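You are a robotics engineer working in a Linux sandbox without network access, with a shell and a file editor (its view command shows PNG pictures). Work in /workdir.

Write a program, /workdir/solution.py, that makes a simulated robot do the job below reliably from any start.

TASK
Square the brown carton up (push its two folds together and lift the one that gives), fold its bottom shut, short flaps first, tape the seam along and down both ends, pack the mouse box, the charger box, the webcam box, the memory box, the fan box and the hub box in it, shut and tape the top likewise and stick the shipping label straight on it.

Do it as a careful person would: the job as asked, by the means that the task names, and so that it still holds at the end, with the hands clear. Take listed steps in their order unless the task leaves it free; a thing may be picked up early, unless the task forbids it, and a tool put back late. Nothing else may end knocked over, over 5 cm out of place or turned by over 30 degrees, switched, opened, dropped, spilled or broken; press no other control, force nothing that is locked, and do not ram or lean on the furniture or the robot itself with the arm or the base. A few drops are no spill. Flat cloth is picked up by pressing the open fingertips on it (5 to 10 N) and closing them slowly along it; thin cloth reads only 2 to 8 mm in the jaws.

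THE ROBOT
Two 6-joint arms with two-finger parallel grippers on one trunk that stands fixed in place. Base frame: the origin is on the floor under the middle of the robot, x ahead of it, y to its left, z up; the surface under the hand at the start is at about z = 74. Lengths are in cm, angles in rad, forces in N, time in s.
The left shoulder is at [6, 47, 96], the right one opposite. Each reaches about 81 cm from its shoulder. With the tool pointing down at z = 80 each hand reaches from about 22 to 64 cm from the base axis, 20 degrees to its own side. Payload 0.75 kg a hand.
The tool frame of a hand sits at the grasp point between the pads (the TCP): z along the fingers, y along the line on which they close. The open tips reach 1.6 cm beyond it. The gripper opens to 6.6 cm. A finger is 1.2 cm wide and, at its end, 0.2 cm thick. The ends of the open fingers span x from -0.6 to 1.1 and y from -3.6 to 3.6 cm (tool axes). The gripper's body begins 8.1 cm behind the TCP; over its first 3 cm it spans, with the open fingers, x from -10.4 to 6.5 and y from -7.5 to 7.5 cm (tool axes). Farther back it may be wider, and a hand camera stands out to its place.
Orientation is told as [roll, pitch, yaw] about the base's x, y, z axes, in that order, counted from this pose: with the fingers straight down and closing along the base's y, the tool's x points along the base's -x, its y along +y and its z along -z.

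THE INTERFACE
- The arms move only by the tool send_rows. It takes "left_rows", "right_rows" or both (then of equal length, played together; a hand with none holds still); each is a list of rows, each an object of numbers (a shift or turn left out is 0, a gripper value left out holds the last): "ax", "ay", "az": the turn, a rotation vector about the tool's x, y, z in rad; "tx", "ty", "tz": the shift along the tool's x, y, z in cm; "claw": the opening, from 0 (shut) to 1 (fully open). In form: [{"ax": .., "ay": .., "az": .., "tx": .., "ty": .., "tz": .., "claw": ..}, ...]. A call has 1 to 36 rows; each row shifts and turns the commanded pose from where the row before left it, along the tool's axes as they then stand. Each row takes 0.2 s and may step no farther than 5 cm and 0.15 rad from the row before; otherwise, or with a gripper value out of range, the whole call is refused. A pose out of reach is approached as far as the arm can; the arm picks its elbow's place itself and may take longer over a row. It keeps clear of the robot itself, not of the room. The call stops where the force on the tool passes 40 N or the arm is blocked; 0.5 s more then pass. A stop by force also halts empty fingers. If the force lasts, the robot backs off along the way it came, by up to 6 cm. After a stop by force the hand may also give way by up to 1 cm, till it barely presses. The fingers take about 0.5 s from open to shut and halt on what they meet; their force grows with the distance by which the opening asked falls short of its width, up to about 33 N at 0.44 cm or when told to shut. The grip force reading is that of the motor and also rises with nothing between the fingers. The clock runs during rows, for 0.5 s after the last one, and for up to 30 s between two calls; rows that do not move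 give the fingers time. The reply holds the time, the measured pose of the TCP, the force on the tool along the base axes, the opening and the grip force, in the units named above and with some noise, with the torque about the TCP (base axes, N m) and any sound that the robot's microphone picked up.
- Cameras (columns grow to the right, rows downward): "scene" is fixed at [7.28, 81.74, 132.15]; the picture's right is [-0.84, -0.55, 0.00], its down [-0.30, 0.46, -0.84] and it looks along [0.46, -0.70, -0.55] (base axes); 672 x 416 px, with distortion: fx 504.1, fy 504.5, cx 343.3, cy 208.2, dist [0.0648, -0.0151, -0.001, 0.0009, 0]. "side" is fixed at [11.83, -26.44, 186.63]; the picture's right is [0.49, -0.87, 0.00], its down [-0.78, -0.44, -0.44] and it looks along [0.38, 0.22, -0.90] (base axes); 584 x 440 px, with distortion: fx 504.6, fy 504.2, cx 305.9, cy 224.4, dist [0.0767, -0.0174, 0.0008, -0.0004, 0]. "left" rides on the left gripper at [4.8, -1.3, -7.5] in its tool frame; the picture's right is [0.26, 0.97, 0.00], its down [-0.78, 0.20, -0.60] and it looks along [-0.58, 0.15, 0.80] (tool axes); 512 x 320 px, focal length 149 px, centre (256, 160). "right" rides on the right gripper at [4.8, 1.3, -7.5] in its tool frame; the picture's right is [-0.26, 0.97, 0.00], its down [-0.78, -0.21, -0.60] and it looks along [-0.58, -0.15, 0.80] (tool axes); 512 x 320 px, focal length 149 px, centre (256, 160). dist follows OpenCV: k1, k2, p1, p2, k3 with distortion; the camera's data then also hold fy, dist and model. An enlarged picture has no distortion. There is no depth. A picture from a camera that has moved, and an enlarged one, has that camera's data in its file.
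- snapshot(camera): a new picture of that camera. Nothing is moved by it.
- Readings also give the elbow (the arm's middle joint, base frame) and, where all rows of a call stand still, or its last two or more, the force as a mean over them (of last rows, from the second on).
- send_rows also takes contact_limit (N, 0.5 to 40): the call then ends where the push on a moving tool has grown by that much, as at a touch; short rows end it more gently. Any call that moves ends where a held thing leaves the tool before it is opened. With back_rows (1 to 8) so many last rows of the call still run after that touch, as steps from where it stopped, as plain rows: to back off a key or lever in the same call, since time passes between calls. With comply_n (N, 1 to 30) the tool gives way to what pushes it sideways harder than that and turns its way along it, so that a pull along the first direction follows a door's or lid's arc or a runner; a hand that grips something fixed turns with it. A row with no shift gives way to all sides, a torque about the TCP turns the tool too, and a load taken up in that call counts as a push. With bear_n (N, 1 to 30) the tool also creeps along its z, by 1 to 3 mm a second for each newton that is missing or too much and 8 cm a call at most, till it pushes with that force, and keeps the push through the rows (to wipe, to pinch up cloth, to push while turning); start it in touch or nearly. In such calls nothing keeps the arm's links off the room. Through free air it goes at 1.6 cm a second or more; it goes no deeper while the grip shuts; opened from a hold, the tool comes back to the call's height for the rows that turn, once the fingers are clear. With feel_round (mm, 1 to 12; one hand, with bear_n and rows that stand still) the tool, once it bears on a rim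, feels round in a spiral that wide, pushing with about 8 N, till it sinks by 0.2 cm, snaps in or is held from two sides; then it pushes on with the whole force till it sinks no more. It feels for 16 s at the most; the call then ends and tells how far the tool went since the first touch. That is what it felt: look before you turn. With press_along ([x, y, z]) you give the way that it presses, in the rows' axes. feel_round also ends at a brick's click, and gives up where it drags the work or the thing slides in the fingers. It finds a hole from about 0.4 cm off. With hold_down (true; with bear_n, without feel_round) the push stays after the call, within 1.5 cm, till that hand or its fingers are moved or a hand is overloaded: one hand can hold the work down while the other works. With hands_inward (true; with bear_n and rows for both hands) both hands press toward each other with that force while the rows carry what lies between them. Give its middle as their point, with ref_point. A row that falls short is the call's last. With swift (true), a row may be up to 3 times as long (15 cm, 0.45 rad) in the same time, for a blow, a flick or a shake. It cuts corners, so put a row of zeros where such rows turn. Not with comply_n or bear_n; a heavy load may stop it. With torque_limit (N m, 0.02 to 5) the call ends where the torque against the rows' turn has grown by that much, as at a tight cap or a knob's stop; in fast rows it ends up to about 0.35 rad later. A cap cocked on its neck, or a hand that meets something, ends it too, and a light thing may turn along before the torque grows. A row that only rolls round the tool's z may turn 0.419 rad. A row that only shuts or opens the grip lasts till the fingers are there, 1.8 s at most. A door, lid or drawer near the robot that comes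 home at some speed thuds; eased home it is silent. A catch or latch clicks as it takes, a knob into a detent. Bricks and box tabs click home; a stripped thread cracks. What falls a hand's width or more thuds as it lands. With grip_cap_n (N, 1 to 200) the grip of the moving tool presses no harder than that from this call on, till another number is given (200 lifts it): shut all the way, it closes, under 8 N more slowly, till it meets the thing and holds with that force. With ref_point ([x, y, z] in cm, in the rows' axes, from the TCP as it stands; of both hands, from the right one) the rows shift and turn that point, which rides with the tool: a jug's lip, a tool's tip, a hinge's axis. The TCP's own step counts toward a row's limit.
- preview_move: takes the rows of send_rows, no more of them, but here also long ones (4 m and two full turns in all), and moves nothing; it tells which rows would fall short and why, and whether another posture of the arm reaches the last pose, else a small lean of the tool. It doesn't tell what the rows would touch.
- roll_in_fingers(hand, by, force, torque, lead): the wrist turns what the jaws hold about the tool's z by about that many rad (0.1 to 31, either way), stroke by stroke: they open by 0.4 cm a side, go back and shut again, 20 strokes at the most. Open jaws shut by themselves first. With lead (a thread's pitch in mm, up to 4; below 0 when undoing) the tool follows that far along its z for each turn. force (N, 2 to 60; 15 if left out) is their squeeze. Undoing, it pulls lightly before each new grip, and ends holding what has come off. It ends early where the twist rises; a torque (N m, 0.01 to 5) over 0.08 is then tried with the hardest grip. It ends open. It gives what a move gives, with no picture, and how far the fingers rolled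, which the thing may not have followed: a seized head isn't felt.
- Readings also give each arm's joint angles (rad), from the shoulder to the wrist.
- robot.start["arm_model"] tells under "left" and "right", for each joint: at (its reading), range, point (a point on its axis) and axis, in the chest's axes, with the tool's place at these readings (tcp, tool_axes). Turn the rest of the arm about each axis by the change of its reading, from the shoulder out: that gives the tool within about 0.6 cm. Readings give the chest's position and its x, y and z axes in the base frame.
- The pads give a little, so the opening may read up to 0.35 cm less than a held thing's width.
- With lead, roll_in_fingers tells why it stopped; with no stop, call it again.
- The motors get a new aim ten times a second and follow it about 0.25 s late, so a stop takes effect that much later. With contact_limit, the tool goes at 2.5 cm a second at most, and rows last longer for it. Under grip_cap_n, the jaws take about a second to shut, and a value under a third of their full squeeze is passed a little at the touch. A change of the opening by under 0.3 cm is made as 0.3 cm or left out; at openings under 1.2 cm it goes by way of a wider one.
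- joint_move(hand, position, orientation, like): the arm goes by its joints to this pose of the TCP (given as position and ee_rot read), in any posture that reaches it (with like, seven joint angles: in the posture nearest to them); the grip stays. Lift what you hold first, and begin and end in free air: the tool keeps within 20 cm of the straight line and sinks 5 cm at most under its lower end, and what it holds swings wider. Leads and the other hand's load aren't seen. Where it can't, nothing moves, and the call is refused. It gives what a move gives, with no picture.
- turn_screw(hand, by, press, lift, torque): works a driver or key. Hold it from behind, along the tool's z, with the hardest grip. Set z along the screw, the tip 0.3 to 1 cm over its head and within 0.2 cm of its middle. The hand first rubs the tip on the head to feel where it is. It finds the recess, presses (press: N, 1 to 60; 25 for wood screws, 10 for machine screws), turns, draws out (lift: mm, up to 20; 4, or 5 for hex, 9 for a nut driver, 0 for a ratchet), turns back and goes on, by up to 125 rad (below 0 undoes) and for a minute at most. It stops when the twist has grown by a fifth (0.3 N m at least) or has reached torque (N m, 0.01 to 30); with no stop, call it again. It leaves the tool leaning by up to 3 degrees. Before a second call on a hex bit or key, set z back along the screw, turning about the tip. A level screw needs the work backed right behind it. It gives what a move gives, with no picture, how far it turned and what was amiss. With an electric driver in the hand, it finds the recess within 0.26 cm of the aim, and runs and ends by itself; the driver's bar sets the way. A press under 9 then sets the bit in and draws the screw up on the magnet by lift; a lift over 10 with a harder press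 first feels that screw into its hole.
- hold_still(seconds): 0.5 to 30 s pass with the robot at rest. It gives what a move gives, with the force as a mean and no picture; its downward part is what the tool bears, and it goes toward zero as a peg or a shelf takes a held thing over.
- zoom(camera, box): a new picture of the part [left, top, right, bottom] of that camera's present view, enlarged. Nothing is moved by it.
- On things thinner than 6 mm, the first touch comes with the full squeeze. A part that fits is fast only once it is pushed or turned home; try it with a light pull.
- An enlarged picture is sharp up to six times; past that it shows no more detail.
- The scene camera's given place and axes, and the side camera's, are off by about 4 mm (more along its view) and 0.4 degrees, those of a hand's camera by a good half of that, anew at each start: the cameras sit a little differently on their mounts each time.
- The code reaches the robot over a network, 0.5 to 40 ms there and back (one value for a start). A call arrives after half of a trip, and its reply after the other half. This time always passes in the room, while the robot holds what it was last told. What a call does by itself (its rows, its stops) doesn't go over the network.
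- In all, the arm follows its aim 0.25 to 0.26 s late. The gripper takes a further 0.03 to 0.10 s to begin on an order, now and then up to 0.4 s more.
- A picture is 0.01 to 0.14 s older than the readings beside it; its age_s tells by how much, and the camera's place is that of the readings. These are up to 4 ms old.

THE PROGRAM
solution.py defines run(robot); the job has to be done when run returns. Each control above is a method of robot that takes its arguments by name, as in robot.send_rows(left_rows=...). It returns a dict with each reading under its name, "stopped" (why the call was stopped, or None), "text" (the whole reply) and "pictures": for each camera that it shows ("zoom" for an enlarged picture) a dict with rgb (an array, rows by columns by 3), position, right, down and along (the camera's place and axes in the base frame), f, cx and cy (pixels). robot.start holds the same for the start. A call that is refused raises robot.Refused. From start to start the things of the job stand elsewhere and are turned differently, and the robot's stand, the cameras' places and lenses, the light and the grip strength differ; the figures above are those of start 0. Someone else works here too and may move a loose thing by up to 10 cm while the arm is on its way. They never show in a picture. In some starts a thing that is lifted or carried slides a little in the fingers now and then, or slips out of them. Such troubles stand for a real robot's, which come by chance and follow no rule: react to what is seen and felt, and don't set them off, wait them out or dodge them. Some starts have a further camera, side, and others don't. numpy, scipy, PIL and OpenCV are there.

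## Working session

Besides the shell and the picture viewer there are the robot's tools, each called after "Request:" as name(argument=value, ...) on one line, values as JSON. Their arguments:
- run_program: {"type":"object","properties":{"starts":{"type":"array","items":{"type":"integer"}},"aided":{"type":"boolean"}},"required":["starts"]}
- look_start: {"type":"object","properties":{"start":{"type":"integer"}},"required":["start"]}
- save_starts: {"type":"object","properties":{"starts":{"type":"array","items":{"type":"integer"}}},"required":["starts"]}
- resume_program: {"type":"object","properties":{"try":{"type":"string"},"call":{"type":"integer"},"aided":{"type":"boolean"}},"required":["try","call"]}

Start 0 reads:
t: 0.0
left_position: [36.52, 20.37, 104.13]
left_ee_rot: [0.009, 0.011, 0.0]
left_force: [-0.8, 0.2, 0.3]
left_torque: [-0.02, 0.0, 0.01]
left_width: 6.61
left_finger_force: 0.0
left_joint angles: [0.717, 0.164, 0.0, 1.424, 0.0, 1.567, 0.716]
left_elbow: [14.09, 39.9, 124.59]
right_position: [33.88, -10.12, 97.4]
right_ee_rot: [-0.01, 0.009, 0.002]
right_force: [-0.6, 0.0, 0.8]
right_torque: [-0.03, 0.01, -0.02]
right_width: 6.61
right_finger_force: 0.1
right_joint angles: [0.923, 0.386, 0.0, 1.325, 0.002, 1.445, 0.92]
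right_elbow: [16.09, -33.6, 121.6]
chest position: [-0.0, 0.0, 96.0]
chest axes: [[1.0, 0.0, 0.0], [0.0, 1.0, 0.0], [0.0, 0.0, 1.0]]
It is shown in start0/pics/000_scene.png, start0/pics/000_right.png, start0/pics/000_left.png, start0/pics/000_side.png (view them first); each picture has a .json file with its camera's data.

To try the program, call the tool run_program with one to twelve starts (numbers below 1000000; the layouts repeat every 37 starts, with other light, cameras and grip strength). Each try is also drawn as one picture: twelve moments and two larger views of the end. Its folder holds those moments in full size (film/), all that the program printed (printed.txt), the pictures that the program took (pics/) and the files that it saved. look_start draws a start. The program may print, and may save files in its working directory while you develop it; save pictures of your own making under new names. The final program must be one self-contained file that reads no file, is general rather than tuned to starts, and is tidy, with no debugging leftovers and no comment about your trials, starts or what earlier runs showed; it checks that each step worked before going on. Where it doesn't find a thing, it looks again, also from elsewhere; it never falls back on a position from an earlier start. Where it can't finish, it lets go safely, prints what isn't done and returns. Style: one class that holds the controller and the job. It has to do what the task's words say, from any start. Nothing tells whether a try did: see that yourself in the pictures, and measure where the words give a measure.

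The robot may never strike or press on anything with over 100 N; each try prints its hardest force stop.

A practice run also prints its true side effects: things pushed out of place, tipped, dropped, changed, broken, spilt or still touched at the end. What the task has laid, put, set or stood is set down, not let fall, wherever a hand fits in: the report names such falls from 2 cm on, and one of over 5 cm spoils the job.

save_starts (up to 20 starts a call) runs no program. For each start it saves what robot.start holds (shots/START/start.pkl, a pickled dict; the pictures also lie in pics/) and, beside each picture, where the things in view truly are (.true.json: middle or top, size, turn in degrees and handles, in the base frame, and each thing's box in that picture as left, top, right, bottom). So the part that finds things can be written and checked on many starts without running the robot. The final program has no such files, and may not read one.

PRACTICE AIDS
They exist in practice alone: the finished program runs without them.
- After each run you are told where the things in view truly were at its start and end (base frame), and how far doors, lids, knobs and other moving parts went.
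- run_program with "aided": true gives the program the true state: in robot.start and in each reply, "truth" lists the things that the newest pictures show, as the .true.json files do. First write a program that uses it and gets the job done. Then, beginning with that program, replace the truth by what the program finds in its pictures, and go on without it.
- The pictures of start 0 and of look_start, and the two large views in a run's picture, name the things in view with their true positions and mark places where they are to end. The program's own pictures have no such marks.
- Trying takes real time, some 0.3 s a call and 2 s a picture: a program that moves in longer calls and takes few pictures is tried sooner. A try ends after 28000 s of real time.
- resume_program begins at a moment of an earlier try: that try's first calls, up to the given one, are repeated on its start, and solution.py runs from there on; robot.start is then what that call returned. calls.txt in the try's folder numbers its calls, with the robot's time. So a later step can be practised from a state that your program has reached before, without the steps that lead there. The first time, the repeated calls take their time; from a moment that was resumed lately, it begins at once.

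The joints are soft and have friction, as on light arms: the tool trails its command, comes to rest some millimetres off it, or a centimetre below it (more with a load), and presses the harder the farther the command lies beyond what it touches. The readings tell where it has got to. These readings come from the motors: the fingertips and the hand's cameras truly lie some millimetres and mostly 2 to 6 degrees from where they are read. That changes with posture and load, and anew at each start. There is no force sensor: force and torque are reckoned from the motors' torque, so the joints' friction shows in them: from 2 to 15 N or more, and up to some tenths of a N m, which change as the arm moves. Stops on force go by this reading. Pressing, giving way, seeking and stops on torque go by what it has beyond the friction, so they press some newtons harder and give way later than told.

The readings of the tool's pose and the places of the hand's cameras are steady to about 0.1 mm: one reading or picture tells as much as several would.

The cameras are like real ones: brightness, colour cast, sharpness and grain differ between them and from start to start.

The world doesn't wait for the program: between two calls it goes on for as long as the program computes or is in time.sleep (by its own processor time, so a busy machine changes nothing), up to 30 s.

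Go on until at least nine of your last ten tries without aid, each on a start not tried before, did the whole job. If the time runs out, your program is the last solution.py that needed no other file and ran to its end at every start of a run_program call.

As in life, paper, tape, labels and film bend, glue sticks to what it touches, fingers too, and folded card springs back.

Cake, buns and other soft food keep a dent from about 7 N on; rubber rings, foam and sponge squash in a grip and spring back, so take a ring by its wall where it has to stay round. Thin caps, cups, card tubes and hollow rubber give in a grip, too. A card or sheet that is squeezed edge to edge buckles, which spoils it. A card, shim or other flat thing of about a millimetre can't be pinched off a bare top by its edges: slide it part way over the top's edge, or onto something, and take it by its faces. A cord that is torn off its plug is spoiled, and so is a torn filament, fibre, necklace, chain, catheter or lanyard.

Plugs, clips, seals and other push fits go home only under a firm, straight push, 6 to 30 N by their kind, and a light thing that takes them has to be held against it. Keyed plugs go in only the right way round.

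```bash
cd /workdir; ls -laR . | head -50; cat start0/pics/*.json; nproc; free -g; python3 -V
```

```text
.:
total 16
drwxr-xr-x  4 agent agent 4096 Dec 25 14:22 .
drwxr-xr-x 22 root  root  4096 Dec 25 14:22 ..
drwxr-xr-x  2 agent agent 4096 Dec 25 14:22 pics
drwxr-xr-x  3 agent agent 4096 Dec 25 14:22 start0

./pics:
total 8
drwxr-xr-x 2 agent agent 4096 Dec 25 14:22 .
drwxr-xr-x 4 agent agent 4096 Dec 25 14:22 ..

./start0:
total 12
drwxr-xr-x 3 agent agent 4096 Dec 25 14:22 .
drwxr-xr-x 4 agent agent 4096 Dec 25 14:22 ..
drwxr-xr-x 2 agent agent 4096 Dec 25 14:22 pics

./start0/pics:
total 1352
drwxr-xr-x 2 agent agent   4096 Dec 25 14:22 .
drwxr-xr-x 3 agent agent   4096 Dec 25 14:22 ..
-rw-r--r-- 1 agent agent    196 Jan  1  1970 000_left.json
-rw-r--r-- 1 agent agent 258725 Jan  1  1970 000_left.png
-rw-r--r-- 1 agent agent    195 Jan  1  1970 000_right.json
-rw-r--r-- 1 agent agent 250187 Jan  1  1970 000_right.png
-rw-r--r-- 1 agent agent    274 Jan  1  1970 000_scene.json
-rw-r--r-- 1 agent agent 406500 Jan  1  1970 000_scene.png
-rw-r--r-- 1 agent agent    276 Jan  1  1970 000_side.json
-rw-r--r-- 1 agent agent 430204 Jan  1  1970 000_side.png
{"position": [31.87, 19.03, 111.64], "right": [-0.2552, 0.9669, 0.0121], "down": [0.7814, 0.1988, 0.5915], "along": [0.5695, 0.1603, -0.8061], "f": 148.9, "cx": 256.0, "cy": 160.0, "age_s": 0.034}{"position": [29.24, -8.87, 104.9], "right": [0.2538, 0.9671, -0.0108], "down": [0.7803, -0.1982, 0.593], "along": [0.5714, -0.159, -0.8051], "f": 148.9, "cx": 256.0, "cy": 160.0, "age_s": 0.042}{"position": [7.28, 81.74, 132.15], "right": [-0.8366, -0.5479, 0.0], "down": [-0.3005, 0.4588, -0.8362], "along": [0.4581, -0.6995, -0.5485], "f": 504.1, "cx": 343.3, "cy": 208.2, "fy": 504.5, "dist": [0.0648, -0.0151, -0.001, 0.0009, 0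], "model": "radial", "age_s": 0.101}{"position": [11.83, -26.44, 186.63], "right": [0.4941, -0.8694, 0.0], "down": [-0.7815, -0.4442, -0.4381], "along": [0.3809, 0.2165, -0.8989], "f": 504.6, "cx": 305.9, "cy": 224.4, "fy": 504.2, "dist": [0.0767, -0.0174, 0.0008, -0.0004, 0], "model": "radial", "age_s": 0.083}2
               total        used        free      shared  buff/cache   available
Mem:               3           0           3           0           0           3
Swap:              0           0           0
Python 3.13.15
```

View /workdir/start0/pics/000_scene.png

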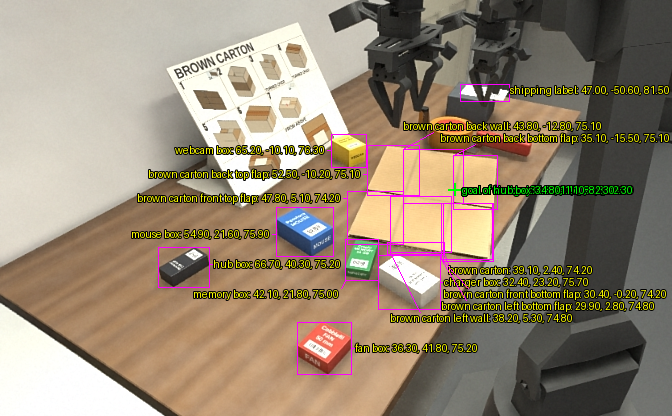

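View /workdir/start0/pics/000_side.png

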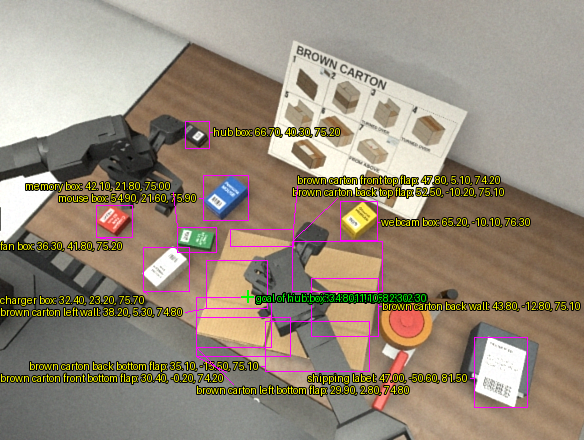

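View /workdir/start0/pics/000_left.png

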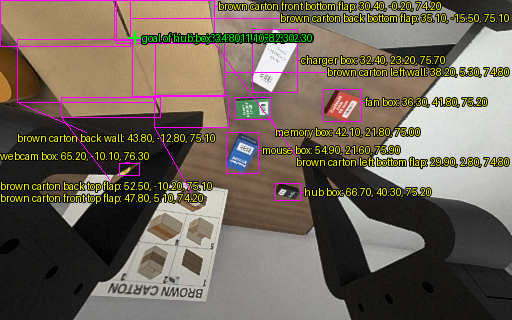

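View /workdir/start0/pics/000_right.png

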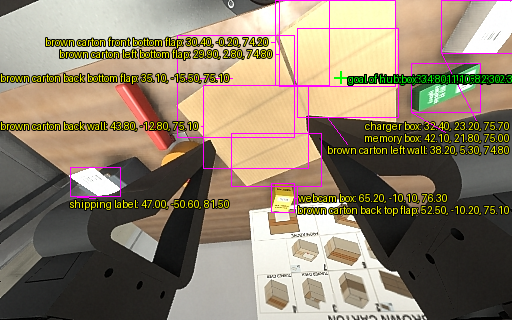

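Request:
save_starts(starts=[0,1,2,3,4,5,6,7,8,9,10,11,12,13,14,15,16,17,18,19])

```text
shots/0: start.pkl, pics/000_scene.true.json, pics/000_right.true.json, pics/000_left.true.json, pics/000_side.true.json
shots/1: start.pkl, pics/000_scene.true.json, pics/000_right.true.json, pics/000_left.true.json, pics/000_side.true.json
shots/2: start.pkl, pics/000_scene.true.json, pics/000_right.true.json, pics/000_left.true.json, pics/000_side.true.json
shots/3: start.pkl, pics/000_scene.true.json, pics/000_right.true.json, pics/000_left.true.json, pics/000_side.true.json
shots/4: start.pkl, pics/000_scene.true.json, pics/000_right.true.json, pics/000_left.true.json, pics/000_side.true.json
shots/5: start.pkl, pics/000_scene.true.json, pics/000_right.true.json, pics/000_left.true.json, pics/000_side.true.json
shots/6: start.pkl, pics/000_scene.true.json, pics/000_right.true.json, pics/000_left.true.json, pics/000_side.true.json
shots/7: start.pkl, pics/000_scene.true.json, pics/000_right.true.json, pics/000_left.true.json, pics/000_side.true.json
shots/8: start.pkl, pics/000_scene.true.json, pics/000_right.true.json, pics/000_left.true.json, pics/000_side.true.json
shots/9: start.pkl, pics/000_scene.true.json, pics/000_right.true.json, pics/000_left.true.json, pics/000_side.true.json
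shots/10: start.pkl, pics/000_scene.true.json, pics/000_right.true.json, pics/000_left.true.json, pics/000_side.true.json
shots/11: start.pkl, pics/000_scene.true.json, pics/000_right.true.json, pics/000_left.true.json, pics/000_side.true.json
shots/12: start.pkl, pics/000_scene.true.json, pics/000_right.true.json, pics/000_left.true.json, pics/000_side.true.json
shots/13: start.pkl, pics/000_scene.true.json, pics/000_right.true.json, pics/000_left.true.json, pics/000_side.true.json
shots/14: start.pkl, pics/000_scene.true.json, pics/000_right.true.json, pics/000_left.true.json, pics/000_side.true.json
shots/15: start.pkl, pics/000_scene.true.json, pics/000_right.true.json, pics/000_left.true.json, pics/000_side.true.json
shots/16: start.pkl, pics/000_scene.true.json, pics/000_right.true.json, pics/000_left.true.json, pics/000_side.true.json
shots/17: start.pkl, pics/000_scene.true.json, pics/000_right.true.json, pics/000_left.true.json, pics/000_side.true.json
shots/18: start.pkl, pics/000_scene.true.json, pics/000_right.true.json, pics/000_left.true.json, pics/000_side.true.json
shots/19: start.pkl, pics/000_scene.true.json, pics/000_right.true.json, pics/000_left.true.json, pics/000_side.true.json
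```

```bash
cd /workdir; ls -R . | head -60
```

```text
.:
pics
shots
start0

./pics:

./shots:
0
1
10
11
12
13
14
15
16
17
18
19
2
3
4
5
6
7
8
9

./shots/0:
pics
start.pkl

./shots/0/pics:
000_left.json
000_left.png
000_left.true.json
000_right.json
000_right.png
000_right.true.json
000_scene.json
000_scene.png
000_scene.true.json
000_side.json
000_side.png
000_side.true.json

./shots/1:
pics
start.pkl

./shots/1/pics:
000_left.json
000_left.png
000_left.true.json
000_right.json
000_right.png
000_right.true.json
000_scene.json
000_scene.png
```

```bash
cd /workdir; cat shots/0/pics/000_scene.true.json; echo; python3 -c "
import pickle
s=pickle.load(open('shots/0/start.pkl','rb'))
for k,v in s.items():
    if k=='pictures':
        for c,p in v.items(): print(c,{a:(b.shape if hasattr(b,'shape') and b.size>10 else b) for a,b in p.items()})
    else: print(k,':',v)
"; pip list 2>/dev/null
```

```text
{"time_s": 0.0, "things": [{"name": "brown carton", "centre": [39.1, 2.4, 74.2], "size": [22.0, 10.1, 0.4], "yaw": -73.0, "tilt": 0, "foot_top_z": [74.0, 74.3], "box": [387, 242, 444, 254]}, {"name": "mouse box", "centre": [54.9, 21.6, 75.9], "size": [5.6, 9.6, 3.8], "yaw": -101.0, "tilt": 0, "foot_top_z": [74.0, 77.8], "box": [276, 207, 333, 256]}, {"name": "brown carton inside", "top": [34.8, 1.1, 82.3], "size": [20.8, 14.8], "yaw": -73.0}, {"name": "charger box", "centre": [32.4, 23.2, 75.7], "size": [4.8, 9.0, 3.4], "yaw": 78.0, "tilt": 0, "foot_top_z": [74.0, 77.4], "box": [378, 255, 440, 309]}, {"name": "webcam box", "centre": [65.2, -10.1, 76.3], "size": [5.0, 7.0, 4.6], "yaw": -109.0, "tilt": 0, "foot_top_z": [74.0, 78.6], "box": [331, 134, 366, 167]}, {"name": "memory box", "centre": [42.1, 21.8, 75.0], "size": [4.2, 8.0, 2.0], "yaw": -161.0, "tilt": 0, "foot_top_z":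 [74.0, 76.0], "box": [345, 239, 378, 280]}, {"name": "fan box", "centre": [36.3, 41.8, 75.2], "size": [5.4, 5.6, 2.4], "yaw": 177.0, "tilt": 0, "foot_top_z": [74.0, 76.4], "box": [297, 322, 351, 374]}, {"name": "hub box", "centre": [66.7, 40.3, 75.2], "size": [3.6, 7.4, 2.4], "yaw": -7.0, "tilt": 0, "foot_top_z": [74.0, 76.4], "box": [158, 247, 209, 287]}, {"name": "shipping label", "centre": [47.0, -50.6, 81.5], "size": [7.6, 11.4, 0.0], "yaw": -83.0, "tilt": 0, "foot_top_z": [81.4, 81.6], "box": [460, 84, 509, 101]}, {"name": "brown carton back bottom flap", "centre": [35.1, -15.5, 75.1], "handles": [[33.0, -19.9, 75.1]], "moves": "turns", "axis": [0.29, -0.96, 0.0], "pivot": [39.0, -14.3, 75.1], "now": 0.0, "shut_open": [90.0, 0.0], "box": [453, 155, 497, 209]}, {"name": "brown carton back wall", "centre": [43.8, -12.8, 75.1], "moves": "turns", "axis": [-0.96, -0.29, 0.0], "pivot": [47.0, -23.4, 74.9], "now": 178.0, "shut_open": [90.0, 0.0], "box": [403, 149, 463, 203]}, {"name": "brown carton front bottom flap", "centre": [30.4, -0.2, 74.2], "handles": [[26.2, 2.2, 74.2]], "moves": "turns", "axis": [-0.29, 0.96, 0.0], "pivot": [34.3, 1.0, 74.2], "now": 0.0, "shut_open": [90.0, 0.0], "box": [443, 203, 493, 261]}, {"name": "brown carton left bottom flap", "centre": [29.9, 2.8, 74.8], "handles": [[27.5, -0.6, 74.9]], "moves": "turns", "axis": [0.29, -0.96, 0.03], "pivot": [33.7, 4.0, 74.8], "now": 0.0, "shut_open": [90.0, 0.0], "box": [441, 203, 492, 259]}, {"name": "brown carton left wall", "centre": [38.2, 5.3, 74.8], "moves": "turns", "axis": [-0.96, -0.29, 0.0], "pivot": [40.6, -2.3, 74.9], "now": 2.0, "shut_open": [90.0, 0.0], "box": [390, 196, 451, 252]}, {"name": "brown carton back top flap", "centre": [52.5, -10.2, 75.1], "handles": [[55.6, -9.2, 75.1]], "moves":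 "turns", "axis": [-0.29, 0.96, 0.0], "pivot": [48.6, -11.4, 75.1], "now": 0.0, "shut_open": [90.0, 0.0], "box": [367, 145, 419, 195]}, {"name": "brown carton front top flap", "centre": [47.8, 5.1, 74.2], "handles": [[50.9, 6.1, 74.2]], "moves": "turns", "axis": [0.29, -0.96, 0.0], "pivot": [43.9, 3.9, 74.2], "now": 0.0, "shut_open": [90.0, 0.0], "box": [347, 191, 403, 244]}]}
stopped : None
text : t: 0.0
left_position: [36.52, 20.37, 104.13]
left_ee_rot: [0.009, 0.011, 0.0]
left_force: [-0.8, 0.2, 0.3]
left_torque: [-0.02, 0.0, 0.01]
left_width: 6.61
left_finger_force: 0.0
left_joint angles: [0.717, 0.164, 0.0, 1.424, 0.0, 1.567, 0.716]
left_elbow: [14.09, 39.9, 124.59]
right_position: [33.88, -10.12, 97.4]
right_ee_rot: [-0.01, 0.009, 0.002]
right_force: [-0.6, 0.0, 0.8]
right_torque: [-0.03, 0.01, -0.02]
right_width: 6.61
right_finger_force: 0.1
right_joint angles: [0.923, 0.386, 0.0, 1.325, 0.002, 1.445, 0.92]
right_elbow: [16.09, -33.6, 121.6]
chest position: [-0.0, 0.0, 96.0]
chest axes: [[1.0, 0.0, 0.0], [0.0, 1.0, 0.0], [0.0, 0.0, 1.0]]
t : 0.0
left_position : [36.52, 20.37, 104.13]
left_ee_rot : [0.009, 0.011, 0.0]
left_force : [-0.8, 0.2, 0.3]
left_torque : [-0.02, 0.0, 0.01]
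left_width : 6.61
left_finger_force : 0.0
left_joint angles : [0.717, 0.164, 0.0, 1.424, 0.0, 1.567, 0.716]
left_elbow : [14.09, 39.9, 124.59]
right_position : [33.88, -10.12, 97.4]
right_ee_rot : [-0.01, 0.009, 0.002]
right_force : [-0.6, 0.0, 0.8]
right_torque : [-0.03, 0.01, -0.02]
right_width : 6.61
right_finger_force : 0.1
right_joint angles : [0.923, 0.386, 0.0, 1.325, 0.002, 1.445, 0.92]
right_elbow : [16.09, -33.6, 121.6]
chest position : [-0.0, 0.0, 96.0]
chest axes : [[1.0, 0.0, 0.0], [0.0, 1.0, 0.0], [0.0, 0.0, 1.0]]
scene {'position': array([  7.28,  81.74, 132.15]), 'right': array([-0.8366, -0.5479,  0.    ]), 'down': array([-0.3005,  0.4588, -0.8362]), 'along': array([ 0.4581, -0.6995, -0.5485]), 'f': 504.1, 'cx': 343.3, 'cy': 208.2, 'fy': 504.5, 'dist': array([ 0.0648, -0.0151, -0.001 ,  0.0009,  0.    ]), 'model': 'radial', 'age_s': 0.101, 'rgb': (416, 672, 3)}
right {'position': array([ 29.24,  -8.87, 104.9 ]), 'right': array([ 0.2538,  0.9671, -0.0108]), 'down': array([ 0.7803, -0.1982,  0.593 ]), 'along': array([ 0.5714, -0.159 , -0.8051]), 'f': 148.9, 'cx': 256.0, 'cy': 160.0, 'age_s': 0.042, 'rgb': (320, 512, 3)}
left {'position': array([ 31.87,  19.03, 111.64]), 'right': array([-0.2552,  0.9669,  0.0121]), 'down': array([0.7814, 0.1988, 0.5915]), 'along': array([ 0.5695,  0.1603, -0.8061]), 'f': 148.9, 'cx': 256.0, 'cy': 160.0, 'age_s': 0.034, 'rgb': (320, 512, 3)}
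side {'position': array([ 11.83, -26.44, 186.63]), 'right': array([ 0.4941, -0.8694,  0.    ]), 'down': array([-0.7815, -0.4442, -0.4381]), 'along': array([ 0.3809,  0.2165, -0.8989]), 'f': 504.6, 'cx': 305.9, 'cy': 224.4, 'fy': 504.2, 'dist': array([ 0.0767, -0.0174,  0.0008, -0.0004,  0.    ]), 'model': 'radial', 'age_s': 0.083, 'rgb': (440, 584, 3)}
arm_model : {'left': {'at': [0.71733, 0.16458, 0.0, 1.42401, 0.00052, 1.56713, 0.71558], 'range': [[-3.05433, 3.05433], [-1.81514, 1.22173], [0.0, 0.0], [0.03491, 3.10669], [-3.05433, 3.05433], [-1.8326, 2.19911], [-3.05433, 3.05433]], 'point': [[6.0, 47.0, -4.8], [6.0, 47.0, 0.0], [6.0, 47.0, 0.0], [14.13, 39.91, 28.62], [29.2, 26.76, 28.26], [36.73, 20.19, 28.08], [36.62, 20.28, 17.61]], 'axis': [[0.0, 0.0, -1.0], [0.6574, 0.7536, 0.0], [0.0, 0.0, 0.0], [0.6574, 0.7536, 0.0], [-0.7534, 0.6573, 0.0178], [0.6574, 0.7536, -0.0005], [0.011, -0.009, 0.9999]], 'slides': [False, False, False, False, False, False, False], 'tcp': [36.52, 20.37, 8.11], 'tool_axes': [[-0.9999, 0.0009, 0.0102], [0.0009, 1.0, 0.009], [-0.0102, 0.009, -0.9999]]}, 'right': {'at': [0.92293, 0.38554, 0.0, 1.32505, 0.00105, 1.44443, 0.91996], 'range': [[-3.05433, 3.05433], [-1.81514, 1.22173], [0.0, 0.0], [0.03491, 3.10669], [-3.05433, 3.05433], [-1.8326, 2.19911], [-3.05433, 3.05433]], 'point': [[6.0, -47.0, -4.81], [6.0, -47.0, 0.0], [6.0, -47.0, 0.0], [16.14, -33.6, 25.56], [28.09, -17.81, 22.77], [34.07, -9.92, 21.38], [33.97, -10.02, 10.9]], 'axis': [[0.0, 0.0, 1.0], [-0.7974, 0.6035, 0.0], [0.0, 0.0, 0.0], [-0.7974, 0.6035, 0.0], [0.5976, 0.7896, -0.1394], [-0.7973, 0.6036, 0.0011], [-0.009, -0.0102, -0.9999]], 'slides': [False, False, False, False, False, False, False], 'tcp': [33.89, -10.12, 1.4], 'tool_axes': [[-1.0, -0.002, 0.0082], [-0.0021, 0.9999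, -0.0101], [-0.0082, -0.0101, -0.9999]]}}
```

```bash
cd /workdir; mkdir -p v; cat > mont.py <<'E'
import pickle,sys,numpy as np,cv2
def load(i): return pickle.load(open(f'shots/{i}/start.pkl','rb'))
if __name__=='__main__':
    ims=[]
    for i in range(6):
        s=load(i); im=s['pictures']['scene']['rgb'].copy()
        cv2.putText(im,str(i),(10,30),0,1,(255,0,0),2)
        ims.append(im)
    M=np.vstack([np.hstack(ims[k:k+2]) for k in range(0,6,2)])
    cv2.imwrite('v/m.png',M[...,::-1])
    for i in range(20):
        s=load(i); print(i,list(s['pictures']),s['pictures']['scene']['position'],s['pictures'].get('side',{}).get('position'),s['left_position'],s['right_position'],s['chest position'])
E
python3 mont.py
```

```text
0 ['scene', 'right', 'left', 'side'] [  7.28  81.74 132.15] [ 11.83 -26.44 186.63] [36.52, 20.37, 104.13] [33.88, -10.12, 97.4] [-0.0, 0.0, 96.0]
1 ['scene', 'right', 'left', 'side'] [  -1.01 -126.36  118.84] [  9.76 -47.07 213.18] [36.18, 21.05, 104.33] [28.76, -3.74, 103.86] [0.0, 0.0, 95.99]
2 ['scene', 'right', 'left', 'side'] [  5.23  82.98 125.69] [ 12.63   8.36 183.73] [39.26, 36.76, 106.97] [35.15, -4.28, 102.59] [0.02, -0.01, 96.01]
3 ['scene', 'right', 'left', 'side'] [ 14.59  94.64 115.91] [ 28.05  33.3  186.24] [43.77, 38.62, 103.62] [35.28, -2.74, 99.07] [-0.0, -0.02, 96.01]
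4 ['scene', 'right', 'left', 'side'] [ 16.51  83.05 126.67] [ 20.02  -3.77 193.05] [36.09, 21.17, 100.85] [34.07, -9.72, 101.48] [0.0, 0.02, 96.0]
5 ['scene', 'right', 'left', 'side'] [  2.36 109.08 136.6 ] [ 26.37   0.42 188.23] [31.94, 15.44, 105.8] [34.26, -9.03, 98.82] [-0.0, -0.01, 95.98]
6 ['scene', 'right', 'left', 'side'] [ -5.78  83.28 124.44] [  7.17  23.88 180.19] [43.82, 41.25, 106.69] [28.85, 2.25, 97.64] [-0.01, -0.0, 96.0]
7 ['scene', 'right', 'left', 'side'] [ 12.78 -89.02 126.18] [  2.48  44.2  217.28] [35.51, 33.13, 98.55] [28.89, 1.38, 97.96] [0.01, -0.0, 95.99]
8 ['scene', 'right', 'left', 'side'] [ 20.67  89.54 126.62] [  4.94  17.95 181.27] [38.69, 42.97, 98.33] [28.94, -1.3, 100.13] [-0.01, 0.01, 96.01]
9 ['scene', 'right', 'left', 'side'] [  1.73  93.72 126.78] [ 22.61  14.25 186.96] [31.91, 35.11, 103.82] [28.92, -1.09, 100.99] [-0.0, 0.01, 96.01]
10 ['scene', 'right', 'left', 'side'] [  5.26  93.68 109.71] [ 27.27  16.87 187.66] [39.7, 44.83, 101.96] [28.95, -2.29, 107.26] [-0.0, 0.0, 96.01]
11 ['scene', 'right', 'left', 'side'] [  9.95  93.84 122.8 ] [ 10.77  31.62 181.48] [34.27, 30.56, 104.7] [35.26, -2.72, 98.76] [-0.01, -0.01, 96.01]
12 ['scene', 'right', 'left', 'side'] [ 23.11 106.24 111.23] [  5.79 -15.83 220.25] [39.52, 43.22, 103.85] [28.9, 0.45, 94.91] [-0.02, -0.01, 96.01]
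13 ['scene', 'right', 'left', 'side'] [ 10.95  95.09 126.51] [ 22.4   13.35 189.18] [34.96, 40.13, 103.53] [29.03, -0.5, 104.29] [0.01, 0.0, 96.01]
14 ['scene', 'right', 'left', 'side'] [ 26.31  95.31 133.1 ] [ 33.94   5.58 197.69] [38.03, 24.85, 101.32] [35.17, -4.05, 102.86] [-0.01, -0.0, 96.01]
15 ['scene', 'right', 'left', 'side'] [  25.33 -101.69  108.48] [ 14.43  20.82 184.64] [35.7, 21.77, 100.67] [34.15, -9.23, 98.75] [-0.01, -0.01, 96.0]
16 ['scene', 'right', 'left', 'side'] [  9.86 128.58 127.35] [ 56.18   6.36 186.99] [34.87, 32.38, 102.13] [28.84, 2.19, 94.92] [-0.0, 0.02, 96.0]
17 ['scene', 'right', 'left', 'side'] [ 10.4  -95.34 117.65] [  8.81  31.22 217.67] [37.03, 29.19, 108.18] [28.05, -7.4, 104.38] [0.01, 0.01, 96.0]
18 ['scene', 'right', 'left', 'side'] [ 10.94  77.5  131.34] [ 13.08 -12.31 186.57] [34.47, 23.76, 100.71] [34.48, -7.96, 100.74] [-0.0, -0.0, 96.0]
19 ['scene', 'right', 'left', 'side'] [ 16.23  96.69 131.92] [  4.24  -4.83 194.41] [34.93, 42.22, 103.37] [40.33, -57.97, 93.57] [0.01, -0.01, 96.01]
```

View /workdir/v/m.png

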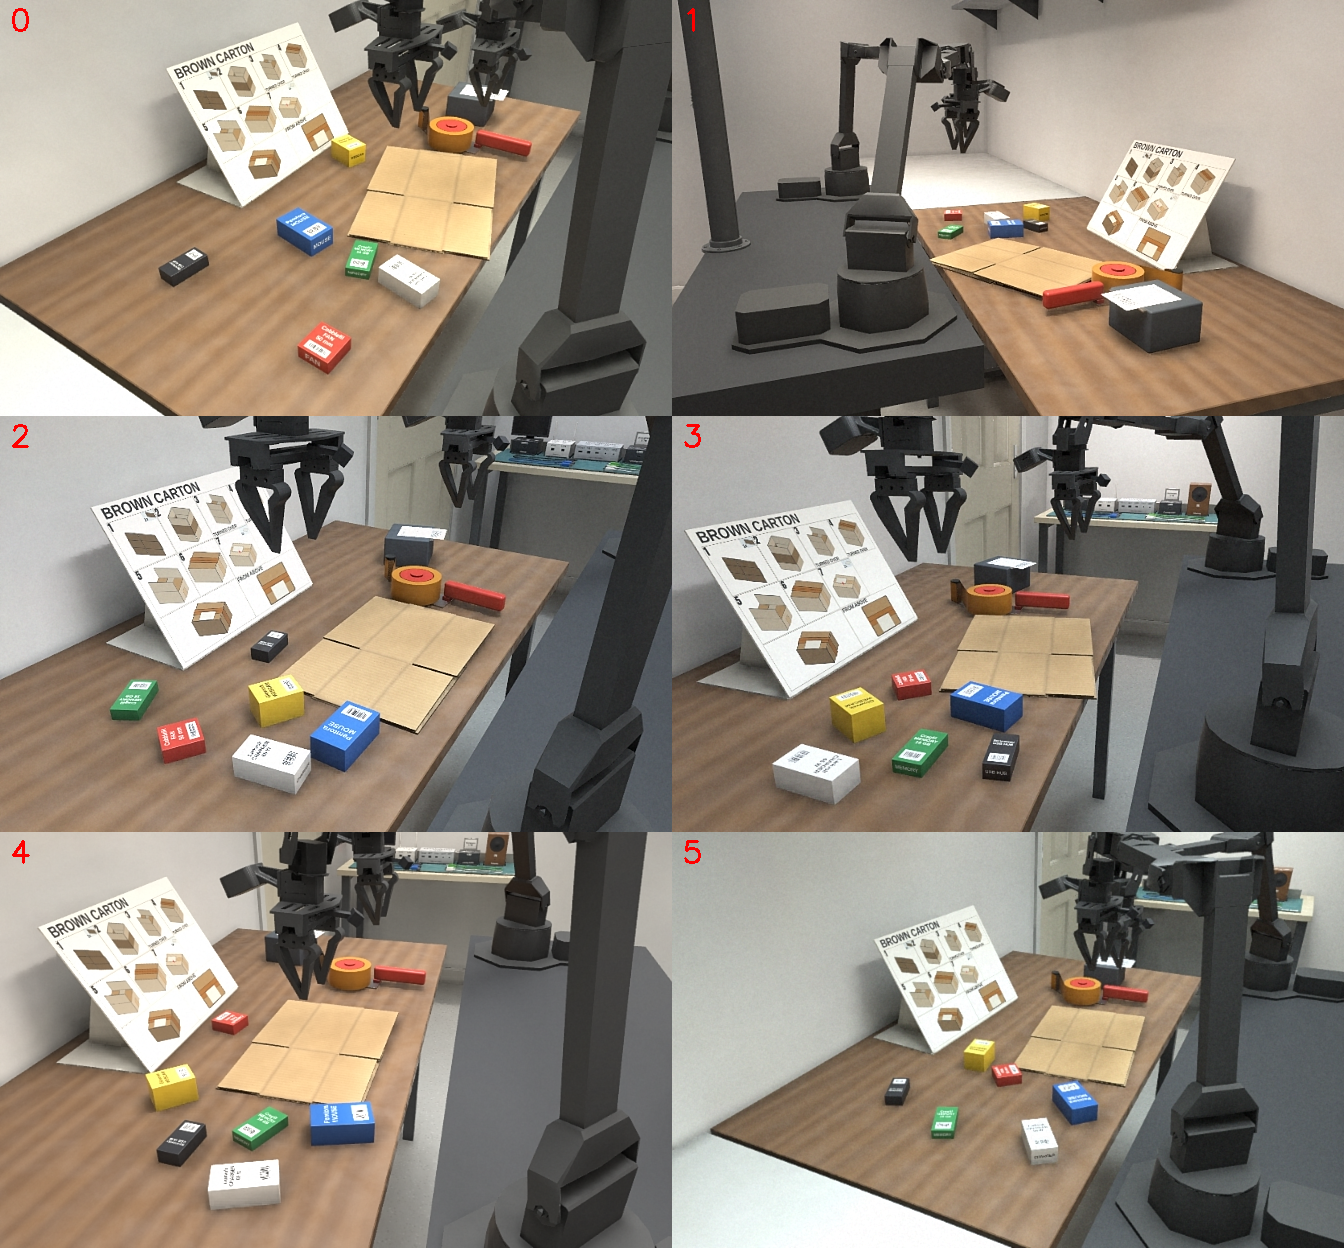

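Request:
save_starts(starts=[20,21,22,23,24,25,26,27,28,29,30,31,32,33,34,35,36])

```text
shots/20: start.pkl, pics/000_scene.true.json, pics/000_right.true.json, pics/000_left.true.json, pics/000_side.true.json
shots/21: start.pkl, pics/000_scene.true.json, pics/000_right.true.json, pics/000_left.true.json, pics/000_side.true.json
shots/22: start.pkl, pics/000_scene.true.json, pics/000_right.true.json, pics/000_left.true.json, pics/000_side.true.json
shots/23: start.pkl, pics/000_scene.true.json, pics/000_right.true.json, pics/000_left.true.json, pics/000_side.true.json
shots/24: start.pkl, pics/000_scene.true.json, pics/000_right.true.json, pics/000_left.true.json, pics/000_side.true.json
shots/25: start.pkl, pics/000_scene.true.json, pics/000_right.true.json, pics/000_left.true.json, pics/000_side.true.json
shots/26: start.pkl, pics/000_scene.true.json, pics/000_right.true.json, pics/000_left.true.json, pics/000_side.true.json
shots/27: start.pkl, pics/000_scene.true.json, pics/000_right.true.json, pics/000_left.true.json, pics/000_side.true.json
shots/28: start.pkl, pics/000_scene.true.json, pics/000_right.true.json, pics/000_left.true.json, pics/000_side.true.json
shots/29: start.pkl, pics/000_scene.true.json, pics/000_right.true.json, pics/000_left.true.json, pics/000_side.true.json
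shots/30: start.pkl, pics/000_scene.true.json, pics/000_right.true.json, pics/000_left.true.json, pics/000_side.true.json
shots/31: start.pkl, pics/000_scene.true.json, pics/000_right.true.json, pics/000_left.true.json, pics/000_side.true.json
shots/32: start.pkl, pics/000_scene.true.json, pics/000_right.true.json, pics/000_left.true.json, pics/000_side.true.json
shots/33: start.pkl, pics/000_scene.true.json, pics/000_right.true.json, pics/000_left.true.json, pics/000_side.true.json
shots/34: start.pkl, pics/000_scene.true.json, pics/000_right.true.json, pics/000_left.true.json, pics/000_side.true.json
shots/35: start.pkl, pics/000_scene.true.json, pics/000_right.true.json, pics/000_left.true.json, pics/000_side.true.json
shots/36: start.pkl, pics/000_scene.true.json, pics/000_right.true.json, pics/000_left.true.json, pics/000_side.true.json
```

```bash
cd /workdir; cat > tr.py <<'E'
import json,glob,pickle
def truth(i):
    T={}
    for f in glob.glob(f'shots/{i}/pics/*.true.json'):
        for t in json.load(open(f))['things']: T[t['name']]=t
    return T
if __name__=='__main__':
    names=set()
    for i in range(37):
        T=truth(i); names|=set(T)
        s=pickle.load(open(f'shots/{i}/start.pkl','rb'))
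        c=T['brown carton'];l=T.get('shipping label',{})
        print(i,'side' in s['pictures'],c['centre'],c['size'],c['yaw'],'| lab',l.get('centre'),l.get('yaw'),l.get('size'),T['brown carton back wall']['now'] if 'brown carton back wall' in T else None)
    print(names)
E
python3 tr.py
cat > solution.py <<'E'
def run(robot):
    import numpy as np, cv2
    def z(cam,box,name):
        r=robot.zoom(camera=cam,box=box)
        p=r['pictures']['zoom']
        print(name,p['rgb'].shape,{k:v for k,v in p.items() if k!='rgb'}, r['t'] if 't' in r else None)
        cv2.imwrite(name+'.png',p['rgb'][...,::-1])
    z('side',[265,35,475,225],'placard')
    z('side',[360,280,470,415],'gun_side')
    z('side',[455,315,545,415],'label_side')
    z('scene',[410,100,540,170],'gun_scene')
    z('scene',[430,75,520,125],'label_scene')
    z('scene',[340,135,510,270],'carton_scene')
    r=robot.snapshot(camera='right')
    print(r.keys())
E
```

```text
0 True [39.1, 2.4, 74.2] [22.0, 10.1, 0.4] -73.0 | lab [47.0, -50.6, 81.5] -83.0 [7.6, 11.4, 0.0] 178.0
1 True [38.3, 0.1, 74.2] [22.0, 10.1, 0.4] -60.0 | lab [49.6, -48.4, 81.5] -85.0 [7.6, 11.4, 0.0] 178.0
2 True [42.0, 12.6, 74.2] [22.0, 10.1, 0.4] -89.0 | lab [57.3, -41.5, 81.5] -74.0 [7.6, 11.4, 0.0] 178.0
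3 True [42.5, 5.9, 74.2] [22.0, 10.1, 0.4] -77.0 | lab [61.4, -43.8, 81.5] -104.0 [7.6, 11.4, 0.0] 178.0
4 True [44.5, 1.3, 74.2] [22.0, 10.1, 0.4] -91.0 | lab [64.2, -56.7, 81.5] -97.0 [7.6, 11.4, 0.0] 178.0
5 True [41.7, -3.6, 74.2] [22.0, 10.1, 0.4] -82.0 | lab [48.9, -55.9, 81.5] -86.0 [7.6, 11.4, 0.0] 178.0
6 True [43.0, 13.0, 74.2] [22.0, 10.1, 0.4] -90.0 | lab [53.5, -37.5, 81.5] -90.0 [7.6, 11.4, 0.0] 178.0
7 True [38.3, 10.3, 74.2] [22.0, 10.1, 0.4] -70.0 | lab [61.9, -39.9, 81.5] -82.0 [7.6, 11.4, 0.0] 178.0
8 True [43.0, 8.0, 74.2] [22.0, 10.1, 0.4] -90.0 | lab [53.5, -42.5, 81.5] -90.0 [7.6, 11.4, 0.0] 178.0
9 True [40.9, 15.3, 74.2] [22.0, 10.1, 0.4] -82.0 | lab [47.3, -32.7, 81.5] -85.0 [7.6, 11.4, 0.0] 178.0
10 True [41.1, 10.6, 74.2] [22.0, 10.1, 0.4] -91.0 | lab [62.4, -37.4, 81.5] -89.0 [7.6, 11.4, 0.0] 178.0
11 True [43.0, 13.0, 74.2] [22.0, 10.1, 0.4] -90.0 | lab [53.5, -37.5, 81.5] -90.0 [7.6, 11.4, 0.0] 178.0
12 True [42.7, 14.2, 74.2] [22.0, 10.1, 0.4] -79.0 | lab [57.4, -37.9, 81.5] -97.0 [7.6, 11.4, 0.0] 178.0
13 True [43.0, 13.0, 74.2] [22.0, 10.1, 0.4] -90.0 | lab [53.5, -37.5, 81.5] -90.0 [7.6, 11.4, 0.0] 178.0
14 True [47.0, 4.5, 74.2] [22.0, 10.1, 0.4] -83.0 | lab [59.3, -50.2, 81.5] -117.0 [7.6, 11.4, 0.0] 178.0Traceback (most recent call last):
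  File "/workdir/tr.py", line 12, in <module>
    c=T['brown carton'];l=T.get('shipping label',{})
      ~^^^^^^^^^^^^^^^^
KeyError: 'brown carton'
```

Request:
run_program(starts=[0], aided=true)

```text
start 0: the program ran to its end; ended at 0 s after 7 calls; force stops 0; side effects: none; picture: runs/003_start0/film.png
truly, at the start (base frame, cm): brown carton middle [39.1, 2.4, 74.2], turned -73.0 degrees; mouse box middle [54.9, 21.6, 75.9], turned -101.0 degrees; brown carton inside top [34.8, 1.1, 82.3], turned -73.0 degrees; charger box middle [32.4, 23.2, 75.7], turned 78.0 degrees; webcam box middle [65.2, -10.1, 76.3], turned -109.0 degrees; memory box middle [42.1, 21.8, 75.0], turned -161.0 degrees; fan box middle [36.3, 41.8, 75.2], turned 177.0 degrees; hub box middle [66.7, 40.3, 75.2], turned -7.0 degrees; shipping label middle [47.0, -50.6, 81.5], turned -83.0 degrees; brown carton back bottom flap middle [35.1, -15.5, 75.1], turned to 0.0 degrees (shut 90.0, open 0.0); brown carton back wall middle [43.8, -12.8, 75.1], turned to 178.0 degrees (shut 90.0, open 0.0); brown carton front bottom flap middle [30.4, -0.2, 74.2], turned to 0.0 degrees (shut 90.0, open 0.0); brown carton left bottom flap middle [29.9, 2.8, 74.8], turned to 0.0 degrees (shut 90.0, open 0.0); brown carton left wall middle [38.2, 5.3, 74.8], turned to 2.0 degrees (shut 90.0, open 0.0); brown carton back top flap middle [52.5, -10.2, 75.1], turned to 0.0 degrees (shut 90.0, open 0.0); brown carton front top flap middle [47.8, 5.1, 74.2], turned to 0.0 degrees (shut 90.0, open 0.0)
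truly, at the end (base frame, cm): brown carton middle [39.1, 2.4, 74.2], turned -73.0 degrees; mouse box middle [54.9, 21.6, 75.9], turned -101.0 degrees; brown carton inside top [34.8, 1.1, 82.3], turned -73.0 degrees; charger box middle [32.4, 23.2, 75.7], turned 78.0 degrees; webcam box middle [65.2, -10.1, 76.3], turned -109.0 degrees; memory box middle [42.1, 21.8, 75.0], turned -161.0 degrees; fan box middle [36.3, 41.8, 75.2], turned 177.0 degrees; hub box middle [66.7, 40.3, 75.2], turned -7.0 degrees; shipping label middle [47.0, -50.6, 81.5], turned -83.0 degrees; brown carton back bottom flap middle [35.1, -15.5, 75.1], turned to 0.0 degrees (shut 90.0, open 0.0); brown carton back wall middle [43.8, -12.8, 75.1], turned to 178.0 degrees (shut 90.0, open 0.0); brown carton front bottom flap middle [30.4, -0.2, 74.2], turned to 0.0 degrees (shut 90.0, open 0.0); brown carton left bottom flap middle [29.9, 2.8, 74.8], turned to 0.0 degrees (shut 90.0, open 0.0); brown carton left wall middle [38.2, 5.3, 74.8], turned to 2.0 degrees (shut 90.0, open 0.0); brown carton back top flap middle [52.5, -10.2, 75.1], turned to 0.0 degrees (shut 90.0, open 0.0); brown carton front top flap middle [47.8, 5.1, 74.2], turned to 0.0 degrees (shut 90.0, open 0.0)
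truly, parts that move: brown carton back bottom flap turns from 90 (shut) to 0 (open) degrees: 0 at the start, 0 to 0 on the way, 0 at the end; brown carton back wall turns from 90 (shut) to 0 (open) degrees: 178 at the start, 178 to 178 on the way, 178 at the end; brown carton front bottom flap turns from 90 (shut) to 0 (open) degrees: 0 at the start, 0 to 0 on the way, 0 at the end; brown carton left bottom flap turns from 90 (shut) to 0 (open) degrees: 0 at the start, 0 to 0 on the way, 0 at the end; brown carton left wall turns from 90 (shut) to 0 (open) degrees: 2 at the start, 2 to 2 on the way, 2 at the end; brown carton back top flap turns from 90 (shut) to 0 (open) degrees: 0 at the start, 0 to 0 on the way, 0 at the end; brown carton front top flap turns from 90 (shut) to 0 (open) degrees: 0 at the start, 0 to 0 on the way, 0 at the end
placard (443, 584, 3) {'position': array([ 11.83, -26.44, 186.63]), 'right': array([ 0.4941, -0.8694,  0.    ]), 'down': array([-0.7815, -0.4442, -0.4381]), 'along': array([ 0.3809,  0.2165, -0.8989]), 'f': 1186.9, 'cx': 142.7, 'cy': 441.4, 'age_s': 0.096} None
gun_side (443, 584, 3) {'position': array([ 11.83, -26.44, 186.63]), 'right': array([ 0.4941, -0.8694,  0.    ]), 'down': array([-0.7815, -0.4442, -0.4381]), 'along': array([ 0.3809,  0.2165, -0.8989]), 'f': 1675.7, 'cx': -67.2, 'cy': -183.2, 'age_s': 0.116} None
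label_side (443, 584, 3) {'position': array([ 11.83, -26.44, 186.63]), 'right': array([ 0.4941, -0.8694,  0.    ]), 'down': array([-0.7815, -0.4442, -0.4381]), 'along': array([ 0.3809,  0.2165, -0.8989]), 'f': 2268.2, 'cx': -565.9, 'cy': -400.2, 'age_s': 0.089} None
gun_scene (416, 672, 3) {'position': array([  7.28,  81.74, 132.15]), 'right': array([-0.8366, -0.5479,  0.    ]), 'down': array([-0.3005,  0.4588, -0.8362]), 'along': array([ 0.4581, -0.6995, -0.5485]), 'f': 2642.3, 'cx': -347.9, 'cy': 588.6, 'age_s': 0.071} None
label_scene (416, 672, 3) {'position': array([  7.28,  81.74, 132.15]), 'right': array([-0.8366, -0.5479,  0.    ]), 'down': array([-0.3005,  0.4588, -0.8362]), 'along': array([ 0.4581, -0.6995, -0.5485]), 'f': 3815.6, 'cx': -651.5, 'cy': 1019.1, 'age_s': 0.101} None
carton_scene (416, 672, 3) {'position': array([  7.28,  81.74, 132.15]), 'right': array([-0.8366, -0.5479,  0.    ]), 'down': array([-0.3005,  0.4588, -0.8362]), 'along': array([ 0.4581, -0.6995, -0.5485]), 'f': 1556.9, 'cx': 85.6, 'cy': 225.3, 'age_s': 0.074} None
dict_keys(['stopped', 'text', 'taken', 'truth', 'pictures'])
```

```bash
cd /workdir; ls -R runs/003_start0 | head -40; cd runs/003_start0; python3 -c "
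import cv2,numpy as np,glob
f=lambda n: cv2.imread(glob.glob('**/'+n+'.png',recursive=True)[0])
a=np.hstack([f('gun_side'),f('label_side')]); b=np.hstack([f('gun_scene'),f('label_scene')])
a=np.pad(a,((0,0),(0,b.shape[1]-a.shape[1]),(0,0)))
cv2.imwrite('/workdir/v/m.png',np.vstack([a,b]))
cv2.imwrite('/workdir/v/m2.png',cv2.resize(f('placard'),None,fx=1.7,fy=1.7,interpolation=cv2.INTER_CUBIC))
"
```

```text
runs/003_start0:
calls.txt
carton_scene.png
film
film.png
gun_scene.png
gun_side.png
label_scene.png
label_side.png
pics
placard.png
printed.txt
solution.py

runs/003_start0/film:
00_0s.png
01_0s.png
02_0s.png
03_0s.png
04_0s.png
05_0s.png
06_0s.png
07_0s.png
08_0s.png
09_0s.png
10_0s.png
11_0s.png

runs/003_start0/pics:
000_left.json
000_left.png
000_right.json
000_right.png
000_scene.json
000_scene.png
000_side.json
000_side.png
001_zoom.json
001_zoom.png
002_zoom.json
```

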